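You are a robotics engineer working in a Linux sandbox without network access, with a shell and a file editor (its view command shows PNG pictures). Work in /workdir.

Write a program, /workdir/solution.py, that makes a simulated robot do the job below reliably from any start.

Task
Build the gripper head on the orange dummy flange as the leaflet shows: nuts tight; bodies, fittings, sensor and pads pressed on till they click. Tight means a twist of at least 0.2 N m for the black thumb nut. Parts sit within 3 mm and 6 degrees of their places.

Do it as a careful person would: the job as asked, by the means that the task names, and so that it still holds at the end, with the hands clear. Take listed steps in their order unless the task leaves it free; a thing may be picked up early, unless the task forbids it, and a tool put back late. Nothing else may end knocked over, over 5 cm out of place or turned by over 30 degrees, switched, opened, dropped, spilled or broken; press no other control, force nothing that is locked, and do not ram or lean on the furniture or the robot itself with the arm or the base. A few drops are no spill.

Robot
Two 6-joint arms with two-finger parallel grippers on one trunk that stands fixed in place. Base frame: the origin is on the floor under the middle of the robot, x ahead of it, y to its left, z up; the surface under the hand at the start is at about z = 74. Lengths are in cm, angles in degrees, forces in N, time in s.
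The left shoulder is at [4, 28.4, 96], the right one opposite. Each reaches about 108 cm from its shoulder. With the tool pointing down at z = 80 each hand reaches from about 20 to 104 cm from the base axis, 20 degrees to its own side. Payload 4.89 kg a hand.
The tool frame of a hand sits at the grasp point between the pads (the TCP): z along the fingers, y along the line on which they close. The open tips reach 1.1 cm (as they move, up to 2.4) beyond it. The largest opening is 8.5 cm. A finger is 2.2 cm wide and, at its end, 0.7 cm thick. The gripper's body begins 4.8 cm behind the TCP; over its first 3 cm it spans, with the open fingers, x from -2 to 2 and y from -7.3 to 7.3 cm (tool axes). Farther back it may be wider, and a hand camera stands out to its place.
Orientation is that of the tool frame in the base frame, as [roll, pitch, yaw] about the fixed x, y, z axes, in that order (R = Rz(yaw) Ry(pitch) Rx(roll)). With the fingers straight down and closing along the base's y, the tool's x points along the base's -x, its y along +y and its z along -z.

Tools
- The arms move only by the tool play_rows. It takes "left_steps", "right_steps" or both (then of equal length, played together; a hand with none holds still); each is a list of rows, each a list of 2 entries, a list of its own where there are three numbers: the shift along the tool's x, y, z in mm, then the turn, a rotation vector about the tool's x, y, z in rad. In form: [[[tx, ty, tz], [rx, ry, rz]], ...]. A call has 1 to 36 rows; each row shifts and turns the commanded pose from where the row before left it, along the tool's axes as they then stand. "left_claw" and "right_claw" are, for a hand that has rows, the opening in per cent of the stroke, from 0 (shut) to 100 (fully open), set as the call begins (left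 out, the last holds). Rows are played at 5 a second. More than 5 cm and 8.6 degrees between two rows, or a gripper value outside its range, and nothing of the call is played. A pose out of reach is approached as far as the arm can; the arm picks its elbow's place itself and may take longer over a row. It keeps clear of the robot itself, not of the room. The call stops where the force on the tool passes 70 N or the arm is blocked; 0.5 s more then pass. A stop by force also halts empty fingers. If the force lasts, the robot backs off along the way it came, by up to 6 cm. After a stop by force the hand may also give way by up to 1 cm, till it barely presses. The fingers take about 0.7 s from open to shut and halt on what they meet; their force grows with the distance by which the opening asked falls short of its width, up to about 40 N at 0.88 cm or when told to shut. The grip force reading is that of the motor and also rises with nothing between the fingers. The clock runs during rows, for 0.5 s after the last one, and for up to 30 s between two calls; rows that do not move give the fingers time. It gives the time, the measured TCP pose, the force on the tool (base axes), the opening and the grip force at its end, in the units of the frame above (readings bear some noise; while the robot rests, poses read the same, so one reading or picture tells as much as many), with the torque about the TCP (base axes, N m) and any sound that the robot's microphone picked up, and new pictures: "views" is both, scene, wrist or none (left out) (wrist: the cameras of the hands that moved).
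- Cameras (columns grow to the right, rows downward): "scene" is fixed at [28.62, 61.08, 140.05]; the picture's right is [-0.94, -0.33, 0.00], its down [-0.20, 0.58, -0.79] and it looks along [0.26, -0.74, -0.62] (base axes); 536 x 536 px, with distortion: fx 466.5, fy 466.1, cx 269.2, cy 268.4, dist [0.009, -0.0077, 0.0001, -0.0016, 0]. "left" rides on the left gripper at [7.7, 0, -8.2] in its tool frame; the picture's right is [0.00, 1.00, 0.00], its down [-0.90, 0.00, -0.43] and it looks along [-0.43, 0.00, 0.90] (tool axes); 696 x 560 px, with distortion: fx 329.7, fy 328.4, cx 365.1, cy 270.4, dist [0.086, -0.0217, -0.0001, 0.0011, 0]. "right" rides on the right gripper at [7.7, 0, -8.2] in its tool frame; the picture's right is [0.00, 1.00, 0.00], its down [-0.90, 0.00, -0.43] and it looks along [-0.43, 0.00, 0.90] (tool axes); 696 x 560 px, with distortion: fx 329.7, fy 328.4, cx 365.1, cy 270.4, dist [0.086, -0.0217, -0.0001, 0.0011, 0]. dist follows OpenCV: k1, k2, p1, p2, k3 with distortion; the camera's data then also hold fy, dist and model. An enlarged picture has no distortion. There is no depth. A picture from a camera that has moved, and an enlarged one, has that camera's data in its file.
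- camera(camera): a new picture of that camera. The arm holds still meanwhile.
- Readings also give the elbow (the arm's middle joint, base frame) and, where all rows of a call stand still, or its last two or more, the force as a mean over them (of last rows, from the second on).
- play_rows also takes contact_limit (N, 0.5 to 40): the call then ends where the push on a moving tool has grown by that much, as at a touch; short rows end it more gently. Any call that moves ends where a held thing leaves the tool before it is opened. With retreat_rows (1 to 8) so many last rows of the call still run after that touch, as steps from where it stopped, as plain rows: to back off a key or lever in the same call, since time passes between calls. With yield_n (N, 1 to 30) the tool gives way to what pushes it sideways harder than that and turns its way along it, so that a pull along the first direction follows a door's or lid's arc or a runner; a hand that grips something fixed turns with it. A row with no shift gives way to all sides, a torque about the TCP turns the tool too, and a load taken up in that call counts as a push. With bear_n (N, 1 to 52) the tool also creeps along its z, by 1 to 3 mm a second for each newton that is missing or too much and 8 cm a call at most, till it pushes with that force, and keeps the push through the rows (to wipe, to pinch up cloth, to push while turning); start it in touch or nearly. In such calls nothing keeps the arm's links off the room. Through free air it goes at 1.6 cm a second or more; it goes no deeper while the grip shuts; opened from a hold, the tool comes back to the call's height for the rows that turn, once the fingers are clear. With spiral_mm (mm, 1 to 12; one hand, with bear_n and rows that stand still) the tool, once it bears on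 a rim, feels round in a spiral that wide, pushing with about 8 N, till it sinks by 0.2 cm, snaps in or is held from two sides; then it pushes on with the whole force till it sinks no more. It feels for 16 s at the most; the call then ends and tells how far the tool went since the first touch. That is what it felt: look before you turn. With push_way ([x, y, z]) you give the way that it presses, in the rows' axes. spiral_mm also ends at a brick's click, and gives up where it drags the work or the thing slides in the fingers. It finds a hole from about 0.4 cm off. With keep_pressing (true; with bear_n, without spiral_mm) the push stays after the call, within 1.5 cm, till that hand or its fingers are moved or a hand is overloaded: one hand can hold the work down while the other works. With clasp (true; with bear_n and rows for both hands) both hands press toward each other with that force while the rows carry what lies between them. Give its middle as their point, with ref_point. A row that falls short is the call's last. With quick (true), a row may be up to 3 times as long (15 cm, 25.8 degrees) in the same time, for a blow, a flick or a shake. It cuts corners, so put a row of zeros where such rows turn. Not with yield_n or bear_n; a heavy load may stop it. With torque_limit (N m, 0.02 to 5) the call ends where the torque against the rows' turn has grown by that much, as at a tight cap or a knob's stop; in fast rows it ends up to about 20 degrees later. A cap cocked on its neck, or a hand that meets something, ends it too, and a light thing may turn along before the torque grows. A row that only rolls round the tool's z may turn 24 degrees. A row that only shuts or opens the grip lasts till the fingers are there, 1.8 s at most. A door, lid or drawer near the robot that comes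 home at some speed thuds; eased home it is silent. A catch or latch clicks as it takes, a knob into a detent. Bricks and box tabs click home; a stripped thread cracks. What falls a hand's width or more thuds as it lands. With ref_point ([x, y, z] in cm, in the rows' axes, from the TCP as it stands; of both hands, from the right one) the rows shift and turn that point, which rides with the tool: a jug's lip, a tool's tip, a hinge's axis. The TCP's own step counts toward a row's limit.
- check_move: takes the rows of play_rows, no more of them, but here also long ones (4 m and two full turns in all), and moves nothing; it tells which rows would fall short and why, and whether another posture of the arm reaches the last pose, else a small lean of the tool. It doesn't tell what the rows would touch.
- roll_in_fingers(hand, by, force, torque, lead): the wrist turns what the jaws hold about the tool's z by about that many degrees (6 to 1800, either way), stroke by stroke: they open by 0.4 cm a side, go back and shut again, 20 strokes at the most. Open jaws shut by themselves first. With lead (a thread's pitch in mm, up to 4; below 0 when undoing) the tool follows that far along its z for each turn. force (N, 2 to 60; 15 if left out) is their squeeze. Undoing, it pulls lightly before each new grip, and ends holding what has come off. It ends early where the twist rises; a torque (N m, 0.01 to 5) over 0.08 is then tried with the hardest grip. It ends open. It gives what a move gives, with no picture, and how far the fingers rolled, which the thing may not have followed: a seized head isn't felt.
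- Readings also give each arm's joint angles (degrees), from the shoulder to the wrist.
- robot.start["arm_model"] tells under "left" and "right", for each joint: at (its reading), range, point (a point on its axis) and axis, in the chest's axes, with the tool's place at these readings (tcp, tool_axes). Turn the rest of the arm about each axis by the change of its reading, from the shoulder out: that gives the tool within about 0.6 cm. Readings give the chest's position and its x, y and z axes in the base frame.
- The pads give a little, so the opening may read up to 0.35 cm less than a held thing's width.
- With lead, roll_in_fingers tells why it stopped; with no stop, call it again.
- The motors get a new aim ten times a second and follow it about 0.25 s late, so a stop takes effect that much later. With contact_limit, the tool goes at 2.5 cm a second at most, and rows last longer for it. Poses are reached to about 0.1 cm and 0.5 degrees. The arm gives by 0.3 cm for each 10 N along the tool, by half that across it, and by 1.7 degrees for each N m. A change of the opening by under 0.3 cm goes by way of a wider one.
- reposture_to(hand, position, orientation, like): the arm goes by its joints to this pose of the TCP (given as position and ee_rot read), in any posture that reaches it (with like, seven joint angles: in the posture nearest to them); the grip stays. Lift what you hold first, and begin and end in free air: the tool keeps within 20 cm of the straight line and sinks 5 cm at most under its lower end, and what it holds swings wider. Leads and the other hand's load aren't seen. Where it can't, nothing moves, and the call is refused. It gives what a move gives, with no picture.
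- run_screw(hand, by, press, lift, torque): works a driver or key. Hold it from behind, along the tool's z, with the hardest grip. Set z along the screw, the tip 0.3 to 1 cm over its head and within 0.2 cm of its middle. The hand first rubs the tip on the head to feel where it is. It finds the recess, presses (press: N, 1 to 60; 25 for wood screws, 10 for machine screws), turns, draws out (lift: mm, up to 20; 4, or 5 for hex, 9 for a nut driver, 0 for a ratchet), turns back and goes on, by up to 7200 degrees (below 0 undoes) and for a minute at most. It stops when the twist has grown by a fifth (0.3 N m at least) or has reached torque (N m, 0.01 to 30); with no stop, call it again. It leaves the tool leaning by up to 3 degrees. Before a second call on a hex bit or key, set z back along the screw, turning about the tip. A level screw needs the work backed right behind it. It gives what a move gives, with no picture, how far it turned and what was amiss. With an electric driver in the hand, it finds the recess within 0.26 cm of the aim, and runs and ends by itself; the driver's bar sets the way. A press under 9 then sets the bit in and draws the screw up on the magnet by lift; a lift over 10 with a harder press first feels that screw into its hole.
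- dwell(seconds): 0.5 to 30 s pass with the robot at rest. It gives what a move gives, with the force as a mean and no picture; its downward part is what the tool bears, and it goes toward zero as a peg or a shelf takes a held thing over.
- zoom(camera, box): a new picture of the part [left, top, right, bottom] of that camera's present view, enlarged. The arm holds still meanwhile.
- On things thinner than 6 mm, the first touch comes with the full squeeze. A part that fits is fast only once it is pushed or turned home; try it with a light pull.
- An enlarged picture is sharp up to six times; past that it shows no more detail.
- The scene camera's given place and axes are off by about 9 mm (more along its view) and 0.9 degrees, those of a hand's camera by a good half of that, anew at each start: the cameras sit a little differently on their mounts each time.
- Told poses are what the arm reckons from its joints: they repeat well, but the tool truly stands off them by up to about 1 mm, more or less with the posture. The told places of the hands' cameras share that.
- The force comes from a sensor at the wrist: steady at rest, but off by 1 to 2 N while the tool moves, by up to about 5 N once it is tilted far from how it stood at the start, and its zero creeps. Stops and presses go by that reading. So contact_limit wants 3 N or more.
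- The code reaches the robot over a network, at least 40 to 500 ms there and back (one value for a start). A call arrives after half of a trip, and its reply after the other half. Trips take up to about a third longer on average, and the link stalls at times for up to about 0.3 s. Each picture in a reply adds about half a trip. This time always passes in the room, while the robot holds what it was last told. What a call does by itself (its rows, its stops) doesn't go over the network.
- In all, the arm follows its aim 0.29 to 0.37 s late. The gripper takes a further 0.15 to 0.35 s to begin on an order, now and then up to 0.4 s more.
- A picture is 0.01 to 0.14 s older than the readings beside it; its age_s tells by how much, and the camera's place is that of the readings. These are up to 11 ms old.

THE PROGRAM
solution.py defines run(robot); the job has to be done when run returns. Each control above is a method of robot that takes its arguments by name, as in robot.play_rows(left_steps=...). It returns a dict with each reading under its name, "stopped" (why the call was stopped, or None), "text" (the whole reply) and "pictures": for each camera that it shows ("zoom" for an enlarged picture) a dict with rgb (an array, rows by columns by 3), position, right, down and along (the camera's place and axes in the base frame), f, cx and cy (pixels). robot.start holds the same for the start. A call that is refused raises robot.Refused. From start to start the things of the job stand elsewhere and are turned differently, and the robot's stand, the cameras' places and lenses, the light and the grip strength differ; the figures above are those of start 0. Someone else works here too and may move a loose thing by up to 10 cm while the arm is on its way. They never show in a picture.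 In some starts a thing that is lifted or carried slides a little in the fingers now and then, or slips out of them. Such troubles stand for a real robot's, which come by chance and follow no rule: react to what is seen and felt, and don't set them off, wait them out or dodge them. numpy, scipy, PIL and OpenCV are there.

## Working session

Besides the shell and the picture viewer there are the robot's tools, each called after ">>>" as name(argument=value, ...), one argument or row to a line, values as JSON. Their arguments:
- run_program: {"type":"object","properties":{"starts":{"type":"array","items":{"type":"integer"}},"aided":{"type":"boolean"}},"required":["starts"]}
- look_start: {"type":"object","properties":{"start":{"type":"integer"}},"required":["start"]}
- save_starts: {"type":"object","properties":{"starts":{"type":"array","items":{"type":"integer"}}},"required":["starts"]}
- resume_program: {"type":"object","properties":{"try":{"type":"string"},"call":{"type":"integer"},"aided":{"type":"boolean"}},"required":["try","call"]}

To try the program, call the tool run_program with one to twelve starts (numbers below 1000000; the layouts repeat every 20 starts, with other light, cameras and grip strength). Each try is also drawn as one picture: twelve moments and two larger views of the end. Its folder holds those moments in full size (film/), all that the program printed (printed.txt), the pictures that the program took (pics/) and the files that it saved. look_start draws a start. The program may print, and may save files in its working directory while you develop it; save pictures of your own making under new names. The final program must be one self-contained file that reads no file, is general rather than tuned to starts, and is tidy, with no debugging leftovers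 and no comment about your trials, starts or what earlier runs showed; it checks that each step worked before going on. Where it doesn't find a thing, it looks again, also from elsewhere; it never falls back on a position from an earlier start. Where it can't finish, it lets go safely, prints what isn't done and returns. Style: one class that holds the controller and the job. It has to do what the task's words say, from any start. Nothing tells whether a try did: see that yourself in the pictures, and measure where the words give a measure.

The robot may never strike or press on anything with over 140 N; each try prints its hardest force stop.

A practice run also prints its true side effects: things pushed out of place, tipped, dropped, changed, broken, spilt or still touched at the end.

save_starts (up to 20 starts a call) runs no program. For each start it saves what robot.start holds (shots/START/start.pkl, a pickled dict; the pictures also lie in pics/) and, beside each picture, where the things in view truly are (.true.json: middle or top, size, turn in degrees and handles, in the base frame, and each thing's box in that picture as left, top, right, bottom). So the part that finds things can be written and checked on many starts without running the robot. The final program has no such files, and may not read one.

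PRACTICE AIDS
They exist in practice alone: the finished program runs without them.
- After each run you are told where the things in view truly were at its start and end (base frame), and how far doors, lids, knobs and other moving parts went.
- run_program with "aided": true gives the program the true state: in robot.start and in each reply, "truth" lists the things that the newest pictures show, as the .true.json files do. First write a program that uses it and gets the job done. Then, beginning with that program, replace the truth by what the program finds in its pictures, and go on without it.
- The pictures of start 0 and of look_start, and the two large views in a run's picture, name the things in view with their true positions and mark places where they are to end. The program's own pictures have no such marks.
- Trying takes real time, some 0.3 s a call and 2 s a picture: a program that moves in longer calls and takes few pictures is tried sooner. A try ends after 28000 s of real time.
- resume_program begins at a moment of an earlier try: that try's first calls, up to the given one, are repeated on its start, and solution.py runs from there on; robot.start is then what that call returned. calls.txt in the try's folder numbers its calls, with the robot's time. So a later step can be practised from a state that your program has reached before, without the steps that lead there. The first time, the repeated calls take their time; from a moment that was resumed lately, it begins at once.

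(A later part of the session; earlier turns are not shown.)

```bash
cd /workdir; cat x_log.py x_exp.py dev.py vn.py t_plan.py; tail -40 solution.py
```

```text
import pickle, time, traceback
LOG = Record(file=None, job=None, n=0, notes=[], views=[])
def P(*a): print(*a, file=LOG.file, flush=True)
def DEBUG(*a): pass
def fm(v, n=2): return '[' + ' '.join(f'{x:.{n}f}' for x in v) + ']'
def NOTE(tag, view, part, ref):
    if part is not None:
        T = view.tool; c = part.form.middle
        d = T[:3, :3].T @ (apply(part.pose, c) - apply(ref.pose, c)); r = np.degrees(T[:3, :3].T @ untwist(part.pose @ inverse(ref.pose))[3:])
        P(f'    * {tag} {part.kind} v{view.number} d {fm(d)} r {fm(r,1)} e {part.match.edges:.2f} x {part.match.explained:.2f} c {part.match.colours:.2f} L {part.match.length:.0f}')
    LOG.notes.append((tag, view.number, part and part.kind, part and part.pose, LOG.n))
def instrument(job):
    LOG.file = open('log.txt', 'w'); LOG.job = job; job.goal = None
    call, hv, look = job.call, job.hand_view, job.look
    def logged(name, **k):
        LOG.n += 1
        try: r = call(name, **k)
        except Exception as e: P(LOG.n, name, 'RAISED', e); raise
        h = job.hand; T = job.tool()
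        opts = ' '.join(f'{a.replace(h+"_","")}={len(b) if a.endswith("steps") else round(b,1) if isinstance(b,float) else b}' for a, b in k.items() if a not in ('hand', 'push_way', 'ref_point'))
        where = fm(T[:3, 3], 1) if job.goal is None else 'off' + fm(T[:3, 3] - job.goal[:3, 3])
        text = ' / '.join(l for l in r['text'].split('\n') if l and not re.match(r'(time_s|left_|right_|chest |left joints|right joints)', l))
        P(f'{LOG.n} {r["time_s"]:.0f}s {h[0]} {"" if name=="play_rows" else name} {opts} {where} F{fm(r[h+"_wrist_force"],1)} g{r[h+"_finger_gap"]:.2f}', 'STOP ' + str(r['stopped']) if r['stopped'] else '', text)
        return r
    def hand_view(hand, picture):
        v = hv(hand, picture); v.number = len(LOG.views); p = dict(picture); p['rgb'] = cv2.imencode('.png', picture['rgb'])[1]
        LOG.views.append(dict(hand=hand, pic=p, gap=job.gap(hand), tag='', tool=job.tool(hand), call=LOG.n)); return v
    def counted(*a, **k):
        LOG.n += 1; return look(*a, **k)
    job.call, job.hand_view, job.look = logged, hand_view, counted
def dump(job):
    pickle.dump(LOG.views, open('log.pk', 'wb'))
    pickle.dump(dict(notes=LOG.notes, corr=job.corrections, flanges=job.flanges, bench=job.bench, leaflet=job.leaflet and job.leaflet.pose), open('notes.pk', 'wb'))


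def run(robot):
    job = GripperHeadJob(robot); instrument(job)
    try:
        job.find_bench(); job.choose_rests(); job.survey()
        P('missing', job.missing())
        for seat in job.seats:
            seat.pose = job.bench @ seat.place
            opts = [(job.plan(p, alike(seat.kind, seat.pose), steepest=5 if seat.kind == 'nut' else 50), p) for p in job.loose if p.kind == seat.kind]
            pl, p = min(opts, key=lambda o: o[0].cost if o[0] else 1e9, default=(None, None))
            P('==', seat.kind, pl and (pl.hand, round(pl.cost), pl.width, round(180 - lean(pl.put))))
            if not pl or not job.take(p, pl) or not job.mount(seat, pl):
                print('failed at', seat.kind); break
    except Exception:
        P(traceback.format_exc()); print(traceback.format_exc()[-400:])
    dump(job)
import pickle,glob,os,sys,json,time
SRC=''.join(open(f).read() for f in sorted(glob.glob('/workdir/src/*.py'))); open('/tmp/all.py','w').write(SRC); exec(compile(SRC,'/tmp/all.py','exec'))
from mont import mont
np.set_printoptions(precision=3,suppress=True,linewidth=200)
def L(n): return pickle.load(open('/workdir/runs/'+n+'.pkl','rb'))
def draw(view,things,scale=1,crop=None,col=(255,0,255),base=None):
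    im=np.clip(view.rgb[...,::-1],0,255).astype(np.uint8).copy() if base is None else base
    if scale!=1 and base is None: im=cv2.resize(im,None,fx=scale,fy=scale,interpolation=2)
    for t in things:
        try: o=outline(view,t.form,t.pose,[x for x in things if x is not t])
        except Exception as e: continue
        for p in o.pixels: cv2.circle(im,tuple(np.rint(((p+.5)*scale-.5)*16).astype(int).tolist()),12,col,-1,cv2.LINE_AA,4)
    return im
def load_log(d):
    log=pickle.load(open(f'{d}/log.pk','rb'))
    for e in log: e['pic']['rgb']=cv2.imdecode(e['pic']['rgb'],1)
    return log
def mkview(e,corr=np.eye(4)):
    tool=told_camera(e['pic'])@inverse(CAMERA_MOUNT)
    v=view_of(e['pic'],corr,[Record(form=hand_shape(e['gap']),pose=tool)]); v.tool=tool; v.hand=e['hand']; v.tag=e['tag']; return v
KN={'brown adapter plate':'plate','gripper beam':'beam','steel jaw':'jaw','black thumb nut':'nut','black gripper body':'body','blue air fitting':'fitting','orange finger pad':'pad'}
def truth(s): return [(KN.get(t['name'],t['name']),np.array(t['centre']),t['yaw'],t['tilt']) for t in json.load(open(f'/workdir/shots/{s%20}/pics/000_scene.true.json'))['things']]
def DEBUG(*a): pass
def survey(d):
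    cal=pickle.load(open('/workdir/cal.pk','rb'))[d]; log=load_log(d)
    V=[mkview(e,cal[e['hand']][1]) for e in log if e['tag']=='survey']
    bs=[cal[h][0] for h in HANDS]
    bench=shift(*np.mean([b[:2,3] for b in bs],0),MAT_LEVEL)@turn('z',np.mean([heading(b) for b in bs]))
    return V,bench,[Record(form=f,pose=pickle.load(open('/workdir/leaf.pk','rb'))[d] if f is LEAFLET else bench) for f in (FLANGE,RACKS,LEAFLET,MACHINE)]
def show(v,form,pose,others=(),size=260,label=''):
    line=outline(v,form,pose,others); c=project(v,apply(pose,form.middle)); sc=pixels_per_cm(v,apply(pose,form.middle)); r=min(form.radius,5)*sc*1.15; k=size/2/r
    M=np.array([[k,0,size/2-k*c[0]],[0,k,size/2-k*c[1]]]); im=cv2.warpAffine(np.clip(v.rgb[...,::-1],0,255).astype(np.uint8),M,(size,size),flags=2)
    if len(line.index)>7:
        slack=1+.025*sc; m,cl=nearest_edges(v,line,1.5*slack); f=np.sqrt(cl)*np.exp(-(m/slack)**4)
        for p,q in zip(line.pixels@M[:,:2].T+M[:,2],f): cv2.circle(im,tuple(np.rint(p*16).astype(int).tolist()),14,(0,int(255*q),int(255*(1-q))),-1,cv2.LINE_AA,4)
    cv2.putText(im,label,(3,14),0,.5,(0,255,255),1); return im
def offline_job(d):
    s=int(d.split('start')[1]); st=pickle.load(open(f'/workdir/shots/{s%20}/start.pkl','rb'))
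    job=GripperHeadJob(Record(start=st)); cal=pickle.load(open('/workdir/cal.pk','rb'))[d]
    m=np.mean([cal[h][0] for h in HANDS],0); job.bench=shift(*m[:2,3],MAT_LEVEL)@turn('z',heading(m)); job.flanges={h:cal[h][0] for h in HANDS}
    job.leaflet=Record(form=LEAFLET,pose=pickle.load(open('/workdir/leaf.pk','rb'))[d]); job.choose_rests()
    job.loose=[Record(kind=k,form=FORMS[k],pose=p) for k,p in pickle.load(open(d+'/parts.pk','rb'))]
    return job
def slope(T): return 180-lean(T)
from dev import *
# vn.py rundir scale cols views...
d=sys.argv[1] if '/' in sys.argv[1] else glob.glob('runs/'+sys.argv[1].replace('_','_start'))[0]; log=pickle.load(open(d+'/log.pk','rb')); N=pickle.load(open(d+'/notes.pk','rb')); ims=[]
for a in sys.argv[4:]:
    k=int(a.rstrip('r')); e=log[k]; e=dict(e,pic=dict(e['pic'],rgb=cv2.imdecode(e['pic']['rgb'],1))); v=mkview(e,N['corr'][e['hand']])
    T=[Record(form=FORMS.get(n[2],FLANGE),pose=n[3]) for n in N['notes'] if n[1]==k and n[2]]
    im=draw(v,[] if a[-1]=='r' else T); cv2.putText(im,a,(5,25),0,.9,(0,255,255),2); ims.append(im)
cv2.imwrite('v/a.png',mont(ims,int(sys.argv[3]),float(sys.argv[2])))
from dev import *
for a in sys.argv[1:]:
    d=glob.glob(f'runs/00[67]_start{a}')[0]; job=offline_job(d); out=[]; t=time.time()
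    for seat in job.seats:
        seat.pose=job.bench@seat.place
        opts=[(job.plan(p,alike(seat.kind,seat.pose),steepest=5 if seat.kind=='nut' else 50),p) for p in job.loose if p.kind==seat.kind]
        if not opts: out.append(seat.kind[:2]+' absent'); job.mounted.append(seat); continue
        pl,p=min(opts,key=lambda o:o[0].cost if o[0] else 1e9)
        out.append(seat.kind[:2]+(f' {pl.hand[0]}{pl.cost:.0f}'+(f'/{slope(pl.take):.0f},{slope(pl.put):.0f}' if slope(pl.put)>5 else '') if pl else f' NONE{apply(inverse(job.bench),middle_of(p))[:2].round()}'))
        if pl: job.hand=pl.hand
        job.loose=[q for q in job.loose if q is not p]; job.mounted.append(seat)
    print(a,job.bench[:2,3].round(),round(time.time()-t),'|'.join(out),flush=True)
import numpy as np
S=[[0,0,0],[0,0,0]]
def run(robot):
    f=open('log.txt','w')
    def go(tag,rows,gap=None,**k):
        if gap is not None: k['left_claw']=100*gap/8.5
        r=robot.play_rows(left_steps=rows,**k)
        if tag: print(tag,round(r['time_s']),'z',r['left_position'][2],'j',r['left_joint angles'][6],'F',r['left_wrist_force'],'T',r['left_ft_torque'][2],'g',r['left_finger_gap'],r['left_grip_force'],(r['stopped'] or '')[:20],[l for l in r['text'].split('\n') if 'heard' in l],file=f,flush=True)
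        return r
    def rot(deg,step,lead=1.0):
        n=int(np.ceil(abs(deg)/step)); return [[[0,0,lead*deg/360/n],[0,0,np.radians(deg/n)]]]*n
    r=go('s',[S]*2); print(r['text'][-700:])
    r=go('t',rot(20,20)); 
    for k in range(10):
        r=go('',[S],3.3); r=go('b',rot(-155-r['left_joint angles'][6],23,0))
        r=go('c',[S],2.3); r=go('t',rot(310,20),torque_limit=0.08)
        if r['stopped']: print(r['stopped']); break
    r=go('',[S],3.3); r=go('b',rot(-100-r['left_joint angles'][6],23,0)); r=go('c',[S],0)
    for d in [.5]*4+[1]*4+[2]*5+[5]*8+[10]*8:
        r=go('f',rot(d,1)+[S]*2)
    go('o',[S],3.3)
```

```bash
cd /workdir; sed -i "s/rot(-155-r\['left_joint angles'\]\[6\],23,0)/rot(r['left_joint angles'][6]-155,23,0)/; s/rot(-100-r\['left_joint angles'\]\[6\],23,0)/rot(r['left_joint angles'][6]-100,23,0)/" solution.py; tail -9 solution.py
```

```text
    r=go('t',rot(20,20)); 
    for k in range(10):
        r=go('',[S],3.3); r=go('b',rot(r['left_joint angles'][6]-155,23,0))
        r=go('c',[S],2.3); r=go('t',rot(310,20),torque_limit=0.08)
        if r['stopped']: print(r['stopped']); break
    r=go('',[S],3.3); r=go('b',rot(r['left_joint angles'][6]-100,23,0)); r=go('c',[S],0)
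    for d in [.5]*4+[1]*4+[2]*5+[5]*8+[10]*8:
        r=go('f',rot(d,1)+[S]*2)
    go('o',[S],3.3)
```

>>> resume_program(
  try="008_start25",
  call=93,
)

```text
start 25: the program ran to its end; ended at 334 s after 63 calls; force stops 0; side effects: none; picture: runs/010_start25/film.png
truly, at the start (base frame, cm): brown adapter plate middle [57.6, 10.2, 74.6], turned 121.0 degrees; gripper beam middle [57.7, -13.9, 75.3], turned -83.0 degrees; steel jaw middle [50.5, -27.5, 76.5], turned -29.0 degrees; steel jaw middle [69.1, -43.9, 76.5], turned -37.0 degrees; steel jaw middle [63.7, -53.1, 76.5], turned 156.0 degrees; steel jaw middle [58.2, -42.9, 76.5], turned 140.0 degrees; black thumb nut middle [72.4, 15.6, 74.9], turned 13.0 degrees; black gripper body middle [78.2, 7.4, 75.7], turned -60.0 degrees; blue air fitting middle [59.6, -38.4, 76.1], turned 52.0 degrees; orange finger pad middle [78.6, -18.9, 75.3], turned 107.0 degrees; orange finger pad middle [58.5, -50.0, 75.3], turned -73.0 degrees; black thumb nut middle [71.5, 9.4, 74.9], turned 55.0 degrees; black gripper body middle [49.7, -4.5, 75.7], turned 169.0 degrees; blue air fitting middle [65.1, -6.5, 76.1], turned 22.0 degrees; orange finger pad middle [59.8, -33.6, 75.3], turned 54.0 degrees; orange finger pad middle [66.4, -18.0, 75.3], turned 15.0 degrees
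truly, at the end (base frame, cm): brown adapter plate middle [72.1, -12.0, 79.2], turned 90.0 degrees; gripper beam middle [72.1, -11.9, 80.7], turned -90.0 degrees; steel jaw middle [50.5, -27.5, 76.5], turned -29.0 degrees; steel jaw middle [69.1, -43.9, 76.5], turned -37.0 degrees; steel jaw middle [63.7, -53.1, 76.5], turned 156.0 degrees; steel jaw middle [58.2, -42.9, 76.5], turned 140.0 degrees; black thumb nut middle [72.0, -14.8, 81.7], turned -50.0 degrees; black gripper body middle [78.2, 7.4, 75.7], turned -60.0 degrees; blue air fitting middle [59.6, -38.4, 76.1], turned 52.0 degrees; orange finger pad middle [78.6, -18.9, 75.3], turned 107.0 degrees; orange finger pad middle [58.5, -50.0, 75.3], turned -73.0 degrees; black thumb nut middle [71.5, 9.4, 74.9], turned 55.0 degrees; black gripper body middle [49.7, -4.5, 75.7], turned 169.0 degrees; blue air fitting middle [65.1, -6.5, 76.1], turned 22.0 degrees; orange finger pad middle [59.8, -33.6, 75.3], turned 54.0 degrees; orange finger pad middle [66.4, -18.0, 75.3], turned 15.0 degrees
force: [-0.14, 0.45, -0.45]
left_ft_torque: [-0.03, -0.07, 0.01]
left_finger_gap: 2.6
left_grip_force: 28.7
left_joint angles: [31.9, 61.4, 0.0, 40.3, 102.4, 90.1, 2.3]
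left_elbow: [37.3, 21.71, 116.41]
right_position: [35.96, -31.97, 107.88]
right_ee_rot: [-179.9, 0.2, -179.9]
right_wrist_force: [0.3, -0.4, -0.4]
right_mean force: [0.33, -0.37, -0.25]
right_ft_torque: [0.04, 0.05, -0.03]
right_finger_gap: 8.53
right_grip_force: 0.0
right_joint angles: [-6.5, -29.1, 0.0, 120.7, 91.8, 90.1, -6.6]
right_elbow: [-14.52, -39.0, 133.1]
left joints allow a turn about the tool's z of: [170.0, -170.0]
chest position: [0.01, -0.01, 96.0]
chest axes: [[1.0, 0.0, 0.0], [0.0, 1.0, 0.0], [0.0, 0.0, 1.0]]
stopped in row 16 (left hand): the torque grew by the amount asked; the commanded pose is now the measured one
```

```bash
cd /workdir; cat runs/010_start25/log.txt | cut -c1-200
```

```text
s 184 z 84.33 j 2.3 F [-0.3, 0.3, -0.6] T 0.01 g 2.6 28.7  []
t 185 z 84.33 j -17.9 F [-0.2, 3.2, -0.4] T 0.02 g 2.6 29.2  []
b 189 z 84.34 j 155.0 F [-0.1, 0.3, -1.4] T -0.02 g 3.28 0.1  []
c 190 z 84.35 j 154.9 F [0.7, 1.0, -0.6] T -0.01 g 2.56 7.2  []
t 195 z 84.22 j -155.3 F [-0.1, 0.3, -1.2] T 0.01 g 2.52 5.7  []
b 200 z 84.17 j 155.1 F [-0.8, -0.3, -0.3] T 0.0 g 3.28 0.0  []
c 201 z 84.18 j 155.0 F [-0.9, 0.3, -0.3] T 0.0 g 2.6 7.5  []
t 206 z 84.07 j -155.0 F [-0.4, 0.4, 0.2] T 0.01 g 2.52 5.5  []
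b 211 z 84.02 j 155.3 F [-0.6, 0.5, -0.6] T 0.0 g 3.28 0.0  []
c 212 z 84.03 j 155.2 F [0.4, 0.7, -0.3] T -0.01 g 2.6 7.0  []
t 217 z 83.88 j -155.0 F [-0.9, 1.1, -0.1] T 0.03 g 2.56 6.0  []
b 222 z 83.86 j 155.3 F [0.1, 0.2, -0.7] T -0.01 g 3.32 0.0  []
c 224 z 83.87 j 155.2 F [0.2, 0.8, -1.0] T -0.02 g 2.6 8.6  []
t 229 z 83.72 j -155.1 F [-1.0, 0.2, -0.4] T 0.02 g 2.6 8.0  []
b 234 z 83.7 j 155.2 F [-0.9, -0.1, -0.7] T -0.01 g 3.32 0.1  []
c 235 z 83.7 j 155.2 F [-0.7, -0.3, -0.4] T 0.01 g 2.52 4.9  []
t 239 z 83.58 j -155.0 F [-0.4, 0.5, 0.3] T 0.02 g 2.52 4.7  []
b 244 z 83.54 j 154.8 F [-0.2, 0.2, -1.0] T -0.02 g 3.28 0.0  []
c 246 z 83.56 j 154.8 F [0.1, 0.3, -0.6] T -0.01 g 2.56 7.0  []
t 250 z 83.43 j -155.2 F [-0.4, 1.5, -0.1] T 0.02 g 2.48 4.9  []
b 255 z 83.39 j 155.3 F [-0.6, 0.4, -0.4] T -0.01 g 3.28 0.1  []
c 257 z 83.42 j 155.2 F [1.4, 1.3, -0.1] T -0.01 g 2.56 7.1  []
t 262 z 83.36 j -128.2 F [0.2, 0.0, 0.5] T -0.02 g 2.52 5.6 stopped in row 16 (l []
b 266 z 83.33 j 100.1 F [-0.3, 0.4, -0.7] T 0.0 g 3.28 0.1  []
c 268 z 83.38 j 100.1 F [1.9, -0.4, 0.1] T 0.0 g 2.6 28.9  []
f 269 z 83.38 j 99.7 F [3.0, -0.9, -0.7] T 0.01 g 2.6 29.1  []
f 270 z 83.38 j 98.9 F [3.3, -1.1, -0.8] T 0.01 g 2.6 28.5  []
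f 272 z 83.38 j 98.5 F [3.8, -1.6, -0.9] T 0.01 g 2.6 28.5  []
f 273 z 83.38 j 98.1 F [4.0, -0.8, -0.9] T 0.01 g 2.6 28.6  []
f 275 z 83.38 j 97.1 F [3.3, -2.0, -1.1] T 0.01 g 2.6 28.8  []
f 276 z 83.38 j 96.0 F [3.6, -1.4, -0.7] T 0.02 g 2.6 29.0  []
f 278 z 83.38 j 95.0 F [3.9, -1.0, -0.4] T 0.02 g 2.6 29.1  []
f 279 z 83.37 j 94.1 F [3.5, -1.3, -0.2] T 0.0 g 2.6 29.0  []
f 281 z 83.37 j 91.9 F [0.1, 0.3, 0.0] T 0.01 g 2.6 28.5  []
f 282 z 83.37 j 90.0 F [0.4, -0.1, -0.9] T 0.01 g 2.6 29.0  []
f 284 z 83.37 j 88.1 F [-0.4, 0.3, -0.5] T 0.0 g 2.6 29.0  []
f 286 z 83.37 j 85.7 F [-0.6, 0.1, -0.3] T 0.02 g 2.6 29.1  []
f 287 z 83.37 j 83.9 F [-0.4, 0.0, 0.0] T 0.01 g 2.6 28.7  []
f 290 z 83.37 j 78.8 F [-0.3, 0.7, -0.1] T 0.02 g 2.6 28.6  []
f 292 z 83.37 j 73.9 F [-0.5, 0.7, -0.4] T 0.03 g 2.6 29.0  []
f 294 z 83.37 j 68.9 F [-0.5, -0.1, -0.2] T 0.03 g 2.6 28.4  []
f 296 z 83.37 j 64.0 F [-1.2, 0.8, 0.0] T 0.05 g 2.6 28.7  []
f 299 z 83.37 j 58.9 F [-1.3, 0.3, 0.1] T 0.06 g 2.6 28.3  []
f 301 z 83.36 j 54.2 F [-1.0, 0.3, 0.1] T 0.1 g 2.6 28.7  []
f 303 z 83.36 j 49.2 F [-0.5, 0.3, -0.6] T 0.1 g 2.6 29.0  []
f 305 z 83.36 j 43.9 F [0.1, -0.2, -0.6] T 0.02 g 2.6 29.0  []
f 309 z 83.36 j 34.1 F [-0.7, 0.1, 0.2] T 0.1 g 2.56 29.0  []
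f 312 z 83.34 j 24.2 F [-0.2, -0.6, -0.1] T 0.08 g 2.52 29.0  []
f 315 z 83.33 j 14.5 F [-1.4, 3.3, -0.8] T 0.19 g 2.56 28.6  []
f 318 z 83.32 j 4.3 F [-0.8, 4.0, -0.4] T 0.14 g 2.56 28.7  []
f 322 z 83.32 j -6.0 F [-0.2, 3.7, 0.2] T 0.11 g 2.56 28.8  []
f 325 z 83.32 j -15.8 F [0.7, 3.5, -0.3] T 0.06 g 2.52 28.7  []
f 328 z 83.32 j -25.9 F [2.7, 2.8, -0.3] T 0.21 g 2.52 28.8  []
f 331 z 83.32 j -35.8 F [3.6, 2.8, -1.0] T 0.16 g 2.52 29.0  []
o 334 z 83.32 j -35.8 F [0.2, 0.4, -0.4] T -0.02 g 3.32 0.0  []
```

```bash
cd /workdir; tail -35 runs/010_start25/calls.txt | cut -c1-120 | head -14; grep -n "roll_in" runs/008_start25/log.txt | cut -c1-420
cat > solution.py <<'E'
import numpy as np
S=[[0,0,0],[0,0,0]]
def run(robot):
    f=open('log.txt','w')
    def go(tag,rows,gap=None,**k):
        if gap is not None: k['left_claw']=100*gap/8.5
        r=robot.play_rows(left_steps=rows,views='wrist',**k)
        n=[(round(t['centre'][2],3),t['yaw']) for t in r['truth'] if 'nut' in t['name'] and t['centre'][2]>80] if isinstance(r['truth'],list) else [(round(t['centre'][2],3),t['yaw']) for t in r['truth']['things'] if 'nut' in t['name'] and t['centre'][2]>80]
        if tag: print(tag,round(r['time_s']),'z',r['left_position'][2],'j',r['left_joint angles'][6],'F',r['left_wrist_force'],'T',r['left_ft_torque'][2],'g',r['left_finger_gap'],r['left_grip_force'],(r['stopped'] or '')[:20],[l for l in r['text'].split('\n') if 'heard' in l],n,file=f,flush=True)
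        return r
    def rot(deg,step,lead=1.0):
        n=int(np.ceil(abs(deg)/step)); return [[[0,0,lead*deg/360/n],[0,0,np.radians(deg/n)]]]*n
    r=go('s',[S]*2)
    for lim in (.1,.1,.15,.2,.25,.3,.35,.4,.45,.5,.6):
        r=go(f'f{lim}',rot(60,3),torque_limit=lim)
        r=go('b',[S],3.3); r=go('',rot(r['left_joint angles'][6]-100,23,0)); r=go('c',[S],0)
    go('o',[S],3.3)
E
```

```text
122 256.7 s play_rows
123 261.9 s play_rows
124 263.3 s play_rows
125 266.2 s play_rows
126 267.6 s play_rows
127 269.1 s play_rows
128 270.5 s play_rows
129 272.0 s play_rows
130 273.4 s play_rows
131 274.9 s play_rows
132 276.3 s play_rows
133 277.8 s play_rows
134 279.2 s play_rows
135 280.8 s play_rows
84:94 249s l roll_in_fingers by=1800 torque=0.3 lead=1.0 off[-0.00 0.03 0.40] F[-0.5 0.0 -0.6] g3.88  fingers rolled: 1050.0 / strokes: 7
85:96 313s l roll_in_fingers by=1800 torque=0.3 lead=1.0 off[0.01 0.03 0.11] F[-0.4 0.1 0.0] g3.88  fingers rolled: 900.0 / strokes: 6
86:98 376s l roll_in_fingers by=1800 torque=0.3 lead=1.0 off[0.04 0.04 0.14] F[-0.5 0.3 -0.4] g3.96 STOP the twist at the wrist rose to the torque asked for fingers rolled: 465.0 / strokes: 7 / stopped: the twist at the wrist rose to the torque asked for
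106:116 474s l roll_in_fingers by=1800 torque=0.3 lead=1.0 off[-0.04 0.01 0.48] F[0.0 0.2 -1.4] g3.84  fingers rolled: 1050.0 / strokes: 7
107:118 539s l roll_in_fingers by=1800 torque=0.3 lead=1.0 off[-0.02 -0.02 0.33] F[-0.7 0.0 -0.7] g3.84  fingers rolled: 900.0 / strokes: 6
108:120 614s l roll_in_fingers by=1800 torque=0.3 lead=1.0 off[-0.02 -0.03 0.22] F[-0.4 0.0 -0.7] g3.84  fingers rolled: 549.0 / strokes: 8
109:122 681s l roll_in_fingers by=1800 torque=0.3 lead=1.0 off[0.02 -0.02 0.18] F[0.0 0.6 -0.2] g3.84  fingers rolled: 628.0 / strokes: 7
```

>>> resume_program(
  try="010_start25",
  call=126,
  aided=true,
)

```text
start 25: the program ran to its end; ended at 365 s after 46 calls; force stops 0; side effects: none; picture: runs/011_start25/film.png
truly, at the start (base frame, cm): brown adapter plate middle [57.6, 10.2, 74.6], turned 121.0 degrees; gripper beam middle [57.7, -13.9, 75.3], turned -83.0 degrees; steel jaw middle [50.5, -27.5, 76.5], turned -29.0 degrees; steel jaw middle [69.1, -43.9, 76.5], turned -37.0 degrees; steel jaw middle [63.7, -53.1, 76.5], turned 156.0 degrees; steel jaw middle [58.2, -42.9, 76.5], turned 140.0 degrees; black thumb nut middle [72.4, 15.6, 74.9], turned 13.0 degrees; black gripper body middle [78.2, 7.4, 75.7], turned -60.0 degrees; blue air fitting middle [59.6, -38.4, 76.1], turned 52.0 degrees; orange finger pad middle [78.6, -18.9, 75.3], turned 107.0 degrees; orange finger pad middle [58.5, -50.0, 75.3], turned -73.0 degrees; black thumb nut middle [71.5, 9.4, 74.9], turned 55.0 degrees; black gripper body middle [49.7, -4.5, 75.7], turned 169.0 degrees; blue air fitting middle [65.1, -6.5, 76.1], turned 22.0 degrees; orange finger pad middle [59.8, -33.6, 75.3], turned 54.0 degrees; orange finger pad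 middle [66.4, -18.0, 75.3], turned 15.0 degrees
truly, at the end (base frame, cm): brown adapter plate middle [72.1, -12.0, 79.2], turned 90.0 degrees; gripper beam middle [72.1, -12.0, 80.7], turned -90.0 degrees; steel jaw middle [50.5, -27.5, 76.5], turned -29.0 degrees; steel jaw middle [69.1, -43.9, 76.5], turned -37.0 degrees; steel jaw middle [63.7, -53.1, 76.5], turned 156.0 degrees; steel jaw middle [58.2, -42.9, 76.5], turned 140.0 degrees; black thumb nut middle [72.0, -14.8, 81.7], turned -28.0 degrees; black gripper body middle [78.2, 7.4, 75.7], turned -60.0 degrees; blue air fitting middle [59.6, -38.4, 76.1], turned 52.0 degrees; orange finger pad middle [78.6, -18.9, 75.3], turned 107.0 degrees; orange finger pad middle [58.5, -50.0, 75.3], turned -73.0 degrees; black thumb nut middle [71.5, 9.4, 74.9], turned 55.0 degrees; black gripper body middle [49.7, -4.5, 75.7], turned 169.0 degrees; blue air fitting middle [65.1, -6.5, 76.1], turned 22.0 degrees; orange finger pad middle [59.8, -33.6, 75.3], turned 54.0 degrees; orange finger pad middle [66.4, -18.0, 75.3], turned 15.0 degrees
```

```bash
cd /workdir; cat runs/011_start25/log.txt | grep -v '^b' | cut -c1-200
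```

```text
s 269 z 83.33 j 100.1 F [1.7, -0.4, 0.2] T 0.01 g 2.6 28.7  [] [(81.8, 36.0)]
f0.1 274 z 83.32 j 61.9 F [-0.8, 0.3, 0.4] T -0.12 g 2.6 29.0 stopped in row 14 (l [] [(81.7, -2.0)]
c 278 z 83.34 j 100.1 F [1.7, -0.5, -0.5] T -0.01 g 2.56 28.5  [] [(81.7, -2.0)]
f0.1 280 z 83.33 j 98.1 F [-0.6, -0.4, -0.5] T -0.08 g 2.52 28.9 stopped in row 3 (le [] [(81.7, -5.0)]
c 284 z 83.35 j 100.0 F [0.3, -0.6, -0.5] T -0.01 g 2.52 29.1  [] [(81.7, -5.0)]
f0.15 285 z 83.35 j 96.5 F [-0.6, 0.8, -0.6] T -0.13 g 2.52 28.5 stopped in row 3 (le [] [(81.7, -9.0)]
c 290 z 83.36 j 100.0 F [0.2, -0.1, -1.1] T -0.02 g 2.52 28.8  [] [(81.7, -8.0)]
f0.2 291 z 83.36 j 95.1 F [0.7, -0.9, -0.6] T -0.21 g 2.48 28.8 stopped in row 3 (le [] [(81.7, -12.0)]
c 295 z 83.38 j 100.1 F [-0.4, 0.2, -0.7] T -0.05 g 2.56 28.9  [] [(81.7, -12.0)]
f0.25 297 z 83.37 j 91.4 F [-1.8, 0.2, -0.6] T -0.07 g 2.52 29.1 stopped in row 4 (le [] [(81.7, -15.0)]
c 302 z 83.42 j 100.1 F [-0.3, 0.3, 0.4] T -0.03 g 2.56 29.2  [] [(81.7, -15.0)]
f0.3 304 z 83.42 j 86.6 F [-0.2, 0.6, 0.0] T -0.18 g 2.52 29.5 stopped in row 6 (le [] [(81.7, -18.0)]
c 309 z 83.43 j 100.3 F [-0.7, 0.8, -0.2] T -0.04 g 2.6 29.0  [] [(81.7, -18.0)]
f0.35 312 z 83.42 j 81.2 F [-0.1, 0.0, -0.1] T -0.16 g 2.52 28.6 stopped in row 8 (le [] [(81.7, -22.0)]
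c 316 z 83.43 j 100.2 F [-1.9, 1.0, 1.0] T 0.0 g 2.6 28.6  [] [(81.7, -22.0)]
f0.4 324 z 83.42 j 40.6 F [-0.9, -0.6, -0.3] T 0.24 g 2.6 29.1  [] [(81.7, -24.0)]
c 328 z 83.44 j 100.2 F [0.1, 0.1, 0.6] T -0.01 g 2.6 29.1  [] [(81.7, -24.0)]
f0.45 335 z 83.38 j 40.9 F [-0.9, -0.1, -0.3] T 0.23 g 2.56 28.6  [] [(81.7, -25.0)]
c 340 z 83.4 j 99.8 F [-3.2, 1.6, 0.9] T -0.01 g 2.56 28.9  [] [(81.7, -26.0)]
f0.5 346 z 83.37 j 40.3 F [-0.4, 0.6, -0.4] T 0.28 g 2.56 28.9  [] [(81.7, -27.0)]
c 352 z 83.39 j 99.8 F [-3.0, 1.5, 0.6] T 0.0 g 2.56 28.7  [] [(81.7, -27.0)]
f0.6 358 z 83.36 j 40.3 F [-0.8, 0.3, -0.8] T 0.3 g 2.56 28.6  [] [(81.7, -28.0)]
c 363 z 83.41 j 99.9 F [0.4, -0.3, -0.6] T 0.0 g 2.56 29.2  [] [(81.7, -28.0)]
o 365 z 83.42 j 100.0 F [-0.6, 0.3, -0.2] T -0.01 g 3.35 0.1  [] [(81.7, -28.0)]
```

```bash
cd /workdir; grep -n "heard" runs/008_start25/log.txt | sed 's/stopped in row[^/]*//g' | cut -c1-200; awk '/== pad/{f=1} f' runs/008_start25/log.txt | sed 's/stopped in row[^/]*//g' | cut -c1-190 | head -48
```

```text
128:139 716s r  contact_limit=4 steps=8 off[0.06 0.03 -0.01] F[1.3 -1.0 -2.1] g4.00 STOP / heard: snap / 
150:158 752s r  contact_limit=4 steps=8 off[-0.03 0.04 0.01] F[-0.2 -0.1 -1.5] g4.00 STOP / heard: snap / 
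172:177 794s r  contact_limit=4 steps=8 off[0.02 0.04 0.03] F[0.7 -0.1 -1.6] g1.56 STOP / heard: snap / 
194:196 832s r  contact_limit=4 steps=9 off[0.05 0.02 0.05] F[-0.6 -0.1 1.3] g1.56 STOP / heard: snap / 
216:215 876s r  contact_limit=4 steps=8 off[-0.02 -0.03 0.09] F[0.3 -0.2 -0.7] g1.28 STOP / heard: snap / 
331:315 1069s r  bear_n=28 steps=5 off[0.02 0.03 1.98] F[-0.7 -1.3 26.9] g2.28  right joints allow a turn about the tool's z of: [170.0, -180.0] / heard: pop
332:316 1071s r  steps=1 claw=36.0 off[0.11 0.01 2.07] F[0.0 0.0 0.9] g3.12  right joints allow a turn about the tool's z of: [170.0, -180.0] / heard: snap, thud
354:335 1106s r  bear_n=28 steps=5 off[-0.04 -0.17 0.18] F[-3.1 0.4 15.2] g1.48  right joints allow a turn about the tool's z of: [260.0, -80.0] / heard: snap
376:354 1145s r  bear_n=16 steps=5 off[0.04 -0.07 1.96] F[-1.8 0.7 15.6] g1.48  right joints allow a turn about the tool's z of: [240.0, -100.0] / heard: pop
378:356 1149s r  steps=1 claw=26.8 off[0.19 -0.08 1.92] F[-0.9 0.6 0.4] g2.24  right joints allow a turn about the tool's z of: [240.0, -100.0] / heard: snap
395:370 1175s r  contact_limit=4 steps=13 off[0.06 0.05 0.23] F[0.2 0.2 2.5] g2.32 STOP / heard: snap / 
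399:374 1182s r  bear_n=28 steps=5 off[0.11 0.07 0.18] F[-4.3 -2.8 27.2] g2.28  right joints allow a turn about the tool's z of: [150.0, -190.0] / heard: pop
400:375 1184s r  steps=1 claw=36.0 off[0.11 0.08 0.22] F[-0.2 -0.6 1.2] g3.12  right joints allow a turn about the tool's z of: [150.0, -190.0] / heard: snap
== pad ('right', 14, np.float64(2.26), 0)
299 1042s r  steps=14 claw=47.8 [59.9 -33.6 84.8] F[0.9 0.3 0.0] g4.12  right joints allow a turn about the tool's z of: [140.0, -200.0]
    * take pad v81 d [0.00 0.02 -0.09] r [0.0 -0.5 -0.0] e 0.98 x 0.98 c 1.00 L 11
301 1044s r  steps=1 [59.8 -33.5 85.0] F[0.5 -0.9 0.2] g4.12  right joints allow a turn about the tool's z of: [140.0, -200.0]
302 1048s r  contact_limit=5 steps=16 [59.8 -33.6 77.3] F[0.7 -1.1 0.3] g4.08  right joints allow a turn about the tool's z of: [140.0, -200.0]
303 1050s r  steps=1 claw=0.0 [59.8 -33.6 77.3] F[0.2 -0.7 1.2] g2.32  right joints allow a turn about the tool's z of: [140.0, -200.0]
304 1051s r  steps=4 [59.8 -33.5 81.3] F[0.3 -1.1 0.2] g2.32  right joints allow a turn about the tool's z of: [140.0, -200.0]
305 1054s r  steps=12 [73.5 -24.1 91.1] F[0.3 -0.8 0.7] g2.32  right joints allow a turn about the tool's z of: [170.0, -170.0]
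    * held pad v82 d [-0.02 -0.00 -0.05] r [-0.0 1.2 0.3] e 0.44 x 0.61 c 1.00 L 7
    * host jaw v82 d [-0.13 -0.00 -0.02] r [0.0 -0.0 0.6] e 0.96 x 0.90 c 1.00 L 11
307 1056s r  steps=3 [73.8 -24.2 90.5] F[0.1 0.1 0.6] g2.32  right joints allow a turn about the tool's z of: [170.0, -180.0]
    * held pad v83 d [0.07 -0.01 -0.05] r [0.1 1.8 0.1] e 0.70 x 0.56 c 0.92 L 9
    * host jaw v83 d [0.02 -0.01 -0.01] r [0.0 -0.0 0.1] e 0.97 x 0.87 c 1.00 L 11
309 1058s r  steps=1 off[-0.07 0.03 2.15] F[0.5 -0.6 0.2] g2.32  right joints allow a turn about the tool's z of: [170.0, -180.0]
310 1059s r  contact_limit=4 steps=13 off[-0.06 0.03 2.10] F[0.2 -0.6 1.5] g2.32 STOP / 
311 1060s r  steps=2 off[-0.06 0.03 2.10] F[0.5 -0.1 1.0] g2.32  right joints allow a turn about the tool's z of: [170.0, -180.0]
312 1063s r  bear_n=8 spiral_mm=3 steps=3 off[-0.19 0.03 2.09] F[0.9 0.3 2.0] g2.28 STOP / the right tool went since the first touch: [-0.16, -0.03, 0.02] / 
313 1065s r  bear_n=8 steps=5 off[-0.09 0.04 2.06] F[-0.2 -0.3 7.0] g2.28  right joints allow a turn about the tool's z of: [170.0, -180.0]
314 1067s r  bear_n=16 steps=5 off[-0.08 0.05 2.03] F[-0.6 -1.1 16.4] g2.28  right joints allow a turn about the tool's z of: [170.0, -180.0]
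315 1069s r  bear_n=28 steps=5 off[0.02 0.03 1.98] F[-0.7 -1.3 26.9] g2.28  right joints allow a turn about the tool's z of: [170.0, -180.0] / heard: pop
316 1071s r  steps=1 claw=36.0 off[0.11 0.01 2.07] F[0.0 0.0 0.9] g3.12  right joints allow a turn about the tool's z of: [170.0, -180.0] / heard: snap, thud
317 1073s r  steps=5 off[-0.11 0.06 5.67] F[0.3 -0.4 0.3] g3.12  right joints allow a turn about the tool's z of: [170.0, -180.0]
    * done pad v84 d [-0.03 0.04 0.08] r [2.9 3.1 0.5] e 0.58 x 0.38 c 0.12 L 11
== pad ('right', 44, np.float64(1.48), 15)
319 1077s r  steps=8 claw=38.6 [65.8 -18.1 84.9] F[0.0 0.5 -0.1] g3.32  right joints allow a turn about the tool's z of: [180.0, -160.0]
    * take pad v85 d [-0.02 0.03 -0.09] r [0.2 -0.3 0.2] e 0.92 x 0.98 c 1.00 L 10
321 1078s r  steps=1 [65.8 -18.1 85.1] F[-0.3 -0.6 0.2] g3.32  right joints allow a turn about the tool's z of: [180.0, -160.0]
322 1082s r  contact_limit=5 steps=15 [65.8 -18.1 77.6] F[0.8 -0.4 0.2] g3.32  right joints allow a turn about the tool's z of: [180.0, -170.0]
323 1083s r  steps=1 claw=0.0 [65.8 -18.1 77.6] F[1.0 -0.2 0.0] g1.48  right joints allow a turn about the tool's z of: [180.0, -170.0]
324 1085s r  steps=4 [65.7 -18.1 81.6] F[-0.3 0.0 -0.4] g1.48  right joints allow a turn about the tool's z of: [180.0, -170.0]
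325 1090s r  steps=19 [70.4 -24.8 91.3] F[-0.7 0.7 0.2] g1.48  right joints allow a turn about the tool's z of: [260.0, -80.0]
    * held pad v86 d [-0.04 -0.02 -0.02] r [0.0 1.4 -0.1] e 0.82 x 0.69 c 1.00 L 5
    * host jaw v86 d [-0.11 -0.01 0.02] r [0.1 0.1 0.3] e 0.91 x 0.78 c 1.00 L 13
327 1092s r  steps=3 [70.4 -24.7 90.8] F[-1.4 0.4 1.3] g1.48  right joints allow a turn about the tool's z of: [260.0, -80.0]
    * held pad v87 d [0.01 0.01 -0.01] r [-0.0 -0.1 0.0] e 0.85 x 0.73 c 1.00 L 5
    * host jaw v87 d [0.01 -0.01 -0.01] r [0.0 0.0 0.0] e 0.90 x 0.79 c 1.00 L 11
329 1093s r  steps=1 off[-0.02 0.01 2.08] F[-1.7 0.2 0.3] g1.48  right joints allow a turn about the tool's z of: [260.0, -80.0]
330 1094s r  contact_limit=4 steps=12 off[-0.01 0.01 2.00] F[-0.6 1.1 1.6] g1.48 STOP / 
331 1096s r  steps=2 off[-0.01 0.01 2.01] F[-0.8 0.8 0.8] g1.48  right joints allow a turn about the tool's z of: [260.0, -80.0]
332 1101s r  bear_n=8 spiral_mm=3 steps=3 off[-0.10 -0.13 1.98] F[-0.1 0.5 2.9] g1.48 STOP / the right tool went since the first touch: [-0.14, -0.11, 0.02] / 
333 1102s r  bear_n=8 steps=5 off[-0.06 -0.13 1.96] F[-0.4 -0.2 7.5] g1.48  right joints allow a turn about the tool's z of: [260.0, -80.0]
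334 1104s r  bear_n=16 steps=5 off[0.01 -0.18 1.94] F[-2.3 0.5 15.7] g1.48  right joints allow a turn about the tool's z of: [260.0, -80.0]
335 1106s r  bear_n=28 steps=5 off[-0.04 -0.17 0.18] F[-3.1 0.4 15.2] g1.48  right joints allow a turn about the tool's z of: [260.0, -80.0] / heard: snap
336 1108s r  steps=1 claw=26.8 off[-0.04 -0.17 0.11] F[-1.0 0.7 0.5] g2.24  right joints allow a turn about the tool's z of: [260.0, -80.0]
337 1110s r  steps=5 off[-0.03 -0.11 4.54] F[-0.7 0.7 0.5] g2.24  right joints allow a turn about the tool's z of: [260.0, -80.0]
    * done pad v88 d [0.02 -0.00 -0.14] r [-0.2 0.8 0.1] e 0.98 x 0.96 c 1.00 L 10
== pad ('right', 47, np.float64(1.48), 15)
339 1117s r  steps=26 claw=38.6 [58.4 -49.6 84.9] F[1.6 -1.9 0.3] g3.25  right joints allow a turn about the tool's z of: [120.0, -230.0]
```

```bash
cd /workdir; python vn.py 008_25 0.6 3 81 83r 87r 88r 95r 96r; grep -n "nut v" runs/008_start25/log.txt | cut -c1-120; cat dims2.py | head -50
```

```text
70:    * take nut v30 d [-0.04 0.05 0.01] r [-0.7 -0.5 1.0] e 0.76 x 0.73 c 1.00 L 12
76:    * held nut v31 d [-0.00 -0.04 -0.01] r [0.1 0.9 -0.1] e 0.78 x 0.74 c 1.00 L 12
79:    * held nut v32 d [-0.05 -0.03 -0.02] r [0.1 0.1 -0.1] e 0.75 x 0.71 c 1.00 L 12
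89:    * done nut v36 d [0.04 -0.01 -0.14] r [-0.1 0.6 0.3] e 0.78 x 0.74 c 1.00 L 12
92:    * take nut v37 d [-0.02 0.07 -0.04] r [-2.3 0.2 -1.1] e 0.73 x 0.72 c 1.00 L 12
98:    * held nut v38 d [-0.01 -0.02 0.00] r [-0.2 1.0 -0.2] e 0.79 x 0.71 c 1.00 L 12
101:    * held nut v39 d [-0.07 0.01 -0.00] r [-0.1 0.1 -0.1] e 0.79 x 0.72 c 1.00 L 12
112:    * done nut v44 d [0.09 -0.02 -0.23] r [2.9 -0.1 2.9] e 0.62 x 0.62 c 1.00 L 12
from dev import *
corr,P,D=pickle.load(open('dims.pk','rb'))
B=shift(72.05,-11.945,74.2)
def span(x0,x1,y0,y1,z0,z1): return block(x1-x0,y1-y0,z0,z1,None,(x0+x1)/2,(y0+y1)/2)
def leaf(d): return [solid(rectangle(.05,d['y1']-d['y0'],d['z0'],d['x0'],(d['y0']+d['y1'])/2),rectangle(.05,d['y1']-d['y0'],d['z1'],d['x1'],(d['y0']+d['y1'])/2),'')],[]
def bx(d): return [span(d['x0'],d['x1'],d['y0'],d['y1'],d['z0'],d['z1'])],[]
def flat(z): return lambda d:([span(d['x0'],d['x1'],d['y0'],d['y1'],z-.02,z)],[])
O={'leaf':(leaf,dict(x0=11.7,x1=28.8,y0=-28,y1=12.5,z0=.3,z1=25)),
'mat':(flat(0),dict(x0=-26,x1=10.7,y0=-42.3,y1=38)),
'table':(flat(-.2),dict(x0=-27.7,x1=32.5,y0=-43.5,y1=100)),
'm0':(bx,dict(x0=-5.3,x1=20,y0=39.7,y1=70,z0=-.2,z1=12.5)),
'm1':(bx,dict(x0=-1,x1=18,y0=42,y1=62.5,z0=12.5,z1=22.5)),
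'm2':(bx,dict(x0=1.5,x1=18,y0=42.7,y1=48,z0=32,z1=37.7)),
}
views={n:view_of(L(n),np.eye(4) if '/L' in n else corr) for n in ['005_start1/'+n for n in 'L0 L1 L2 leafA leafB F1 F0 F2 F3 F4 P0 P1 P2'.split()]+['003_start1/leaf','004_start1/jaw1_full']}
FF=shape([b for s in(-1,1) for b in (block(2.8,2.2,1.1-4,1.5,y=s*(4.25+.7)),block(4.4,4.5,-11,-2.1,y=s*(4.25+1.8)))]+[block(8,14,-14,-6)],step=2)
MOUNT=shift(7.68,0,-8.09)@turn('z',90)@turn('x',-25.5)
for v in views.values(): v.screens=[Record(form=FF,pose=v.told@inverse(MOUNT))]
def pts(k,d,cnt=None):
    E=list(edges_of(*O[k][0](d)))
    if cnt is None: cnt=[len(fractions(np.linalg.norm(e[1]-e[0]),1)) for e in E]
    return np.vstack([e[0]+((np.arange(c)+.5)/c)[:,None]*(e[1]-e[0]) for e,c in zip(E,cnt)]),cnt
for reach in (8,8,6,5,4,3,3):
    T={k:Record(form=shape(*O[k][0](O[k][1]),step=1),pose=B) for k in O}
    for k in ('leaf','mat','table'):
        d=O[k][1]; p0,cnt=pts(k,d); dP=[(pts(k,{**d,a:d[a]+1e-3},cnt)[0]-p0)*1e3 for a in d]
        H=np.eye(len(d))*10; g=np.zeros(len(d))
        for v in views.values():
            o=outline(v,T[k].form,B,[t for a,t in T.items() if a!=k])
            if len(o.index)<3: continue
            e,w=nearest_edges(v,o,reach); w=w/(1+(e/(reach/3))**2)
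            J=np.array([((project(v,apply(B,p0[o.index]+1e-4*q[o.index]))-o.pixels)*o.normals).sum(1)*1e4 for q in dP]).T
            H+=J.T@(J*w[:,None]); g+=J.T@(w*e)
        for a,x in zip(list(d),np.linalg.solve(H,g)): d[a]+=x
for k in O: print(k,{a:round(float(b),2) for a,b in O[k][1].items()})
W=Record(form=shape([span(-80,200,-47.1,-47,-74.2,-66)],step=3),pose=B)
cv2.imwrite('v/a.png',mont([draw(views[n],list(T.values())+[W]) for n in ['005_start1/'+n for n in 'L0 L1 L2 leafA P2'.split()]+['004_start1/jaw1_full']],3,.85))
```

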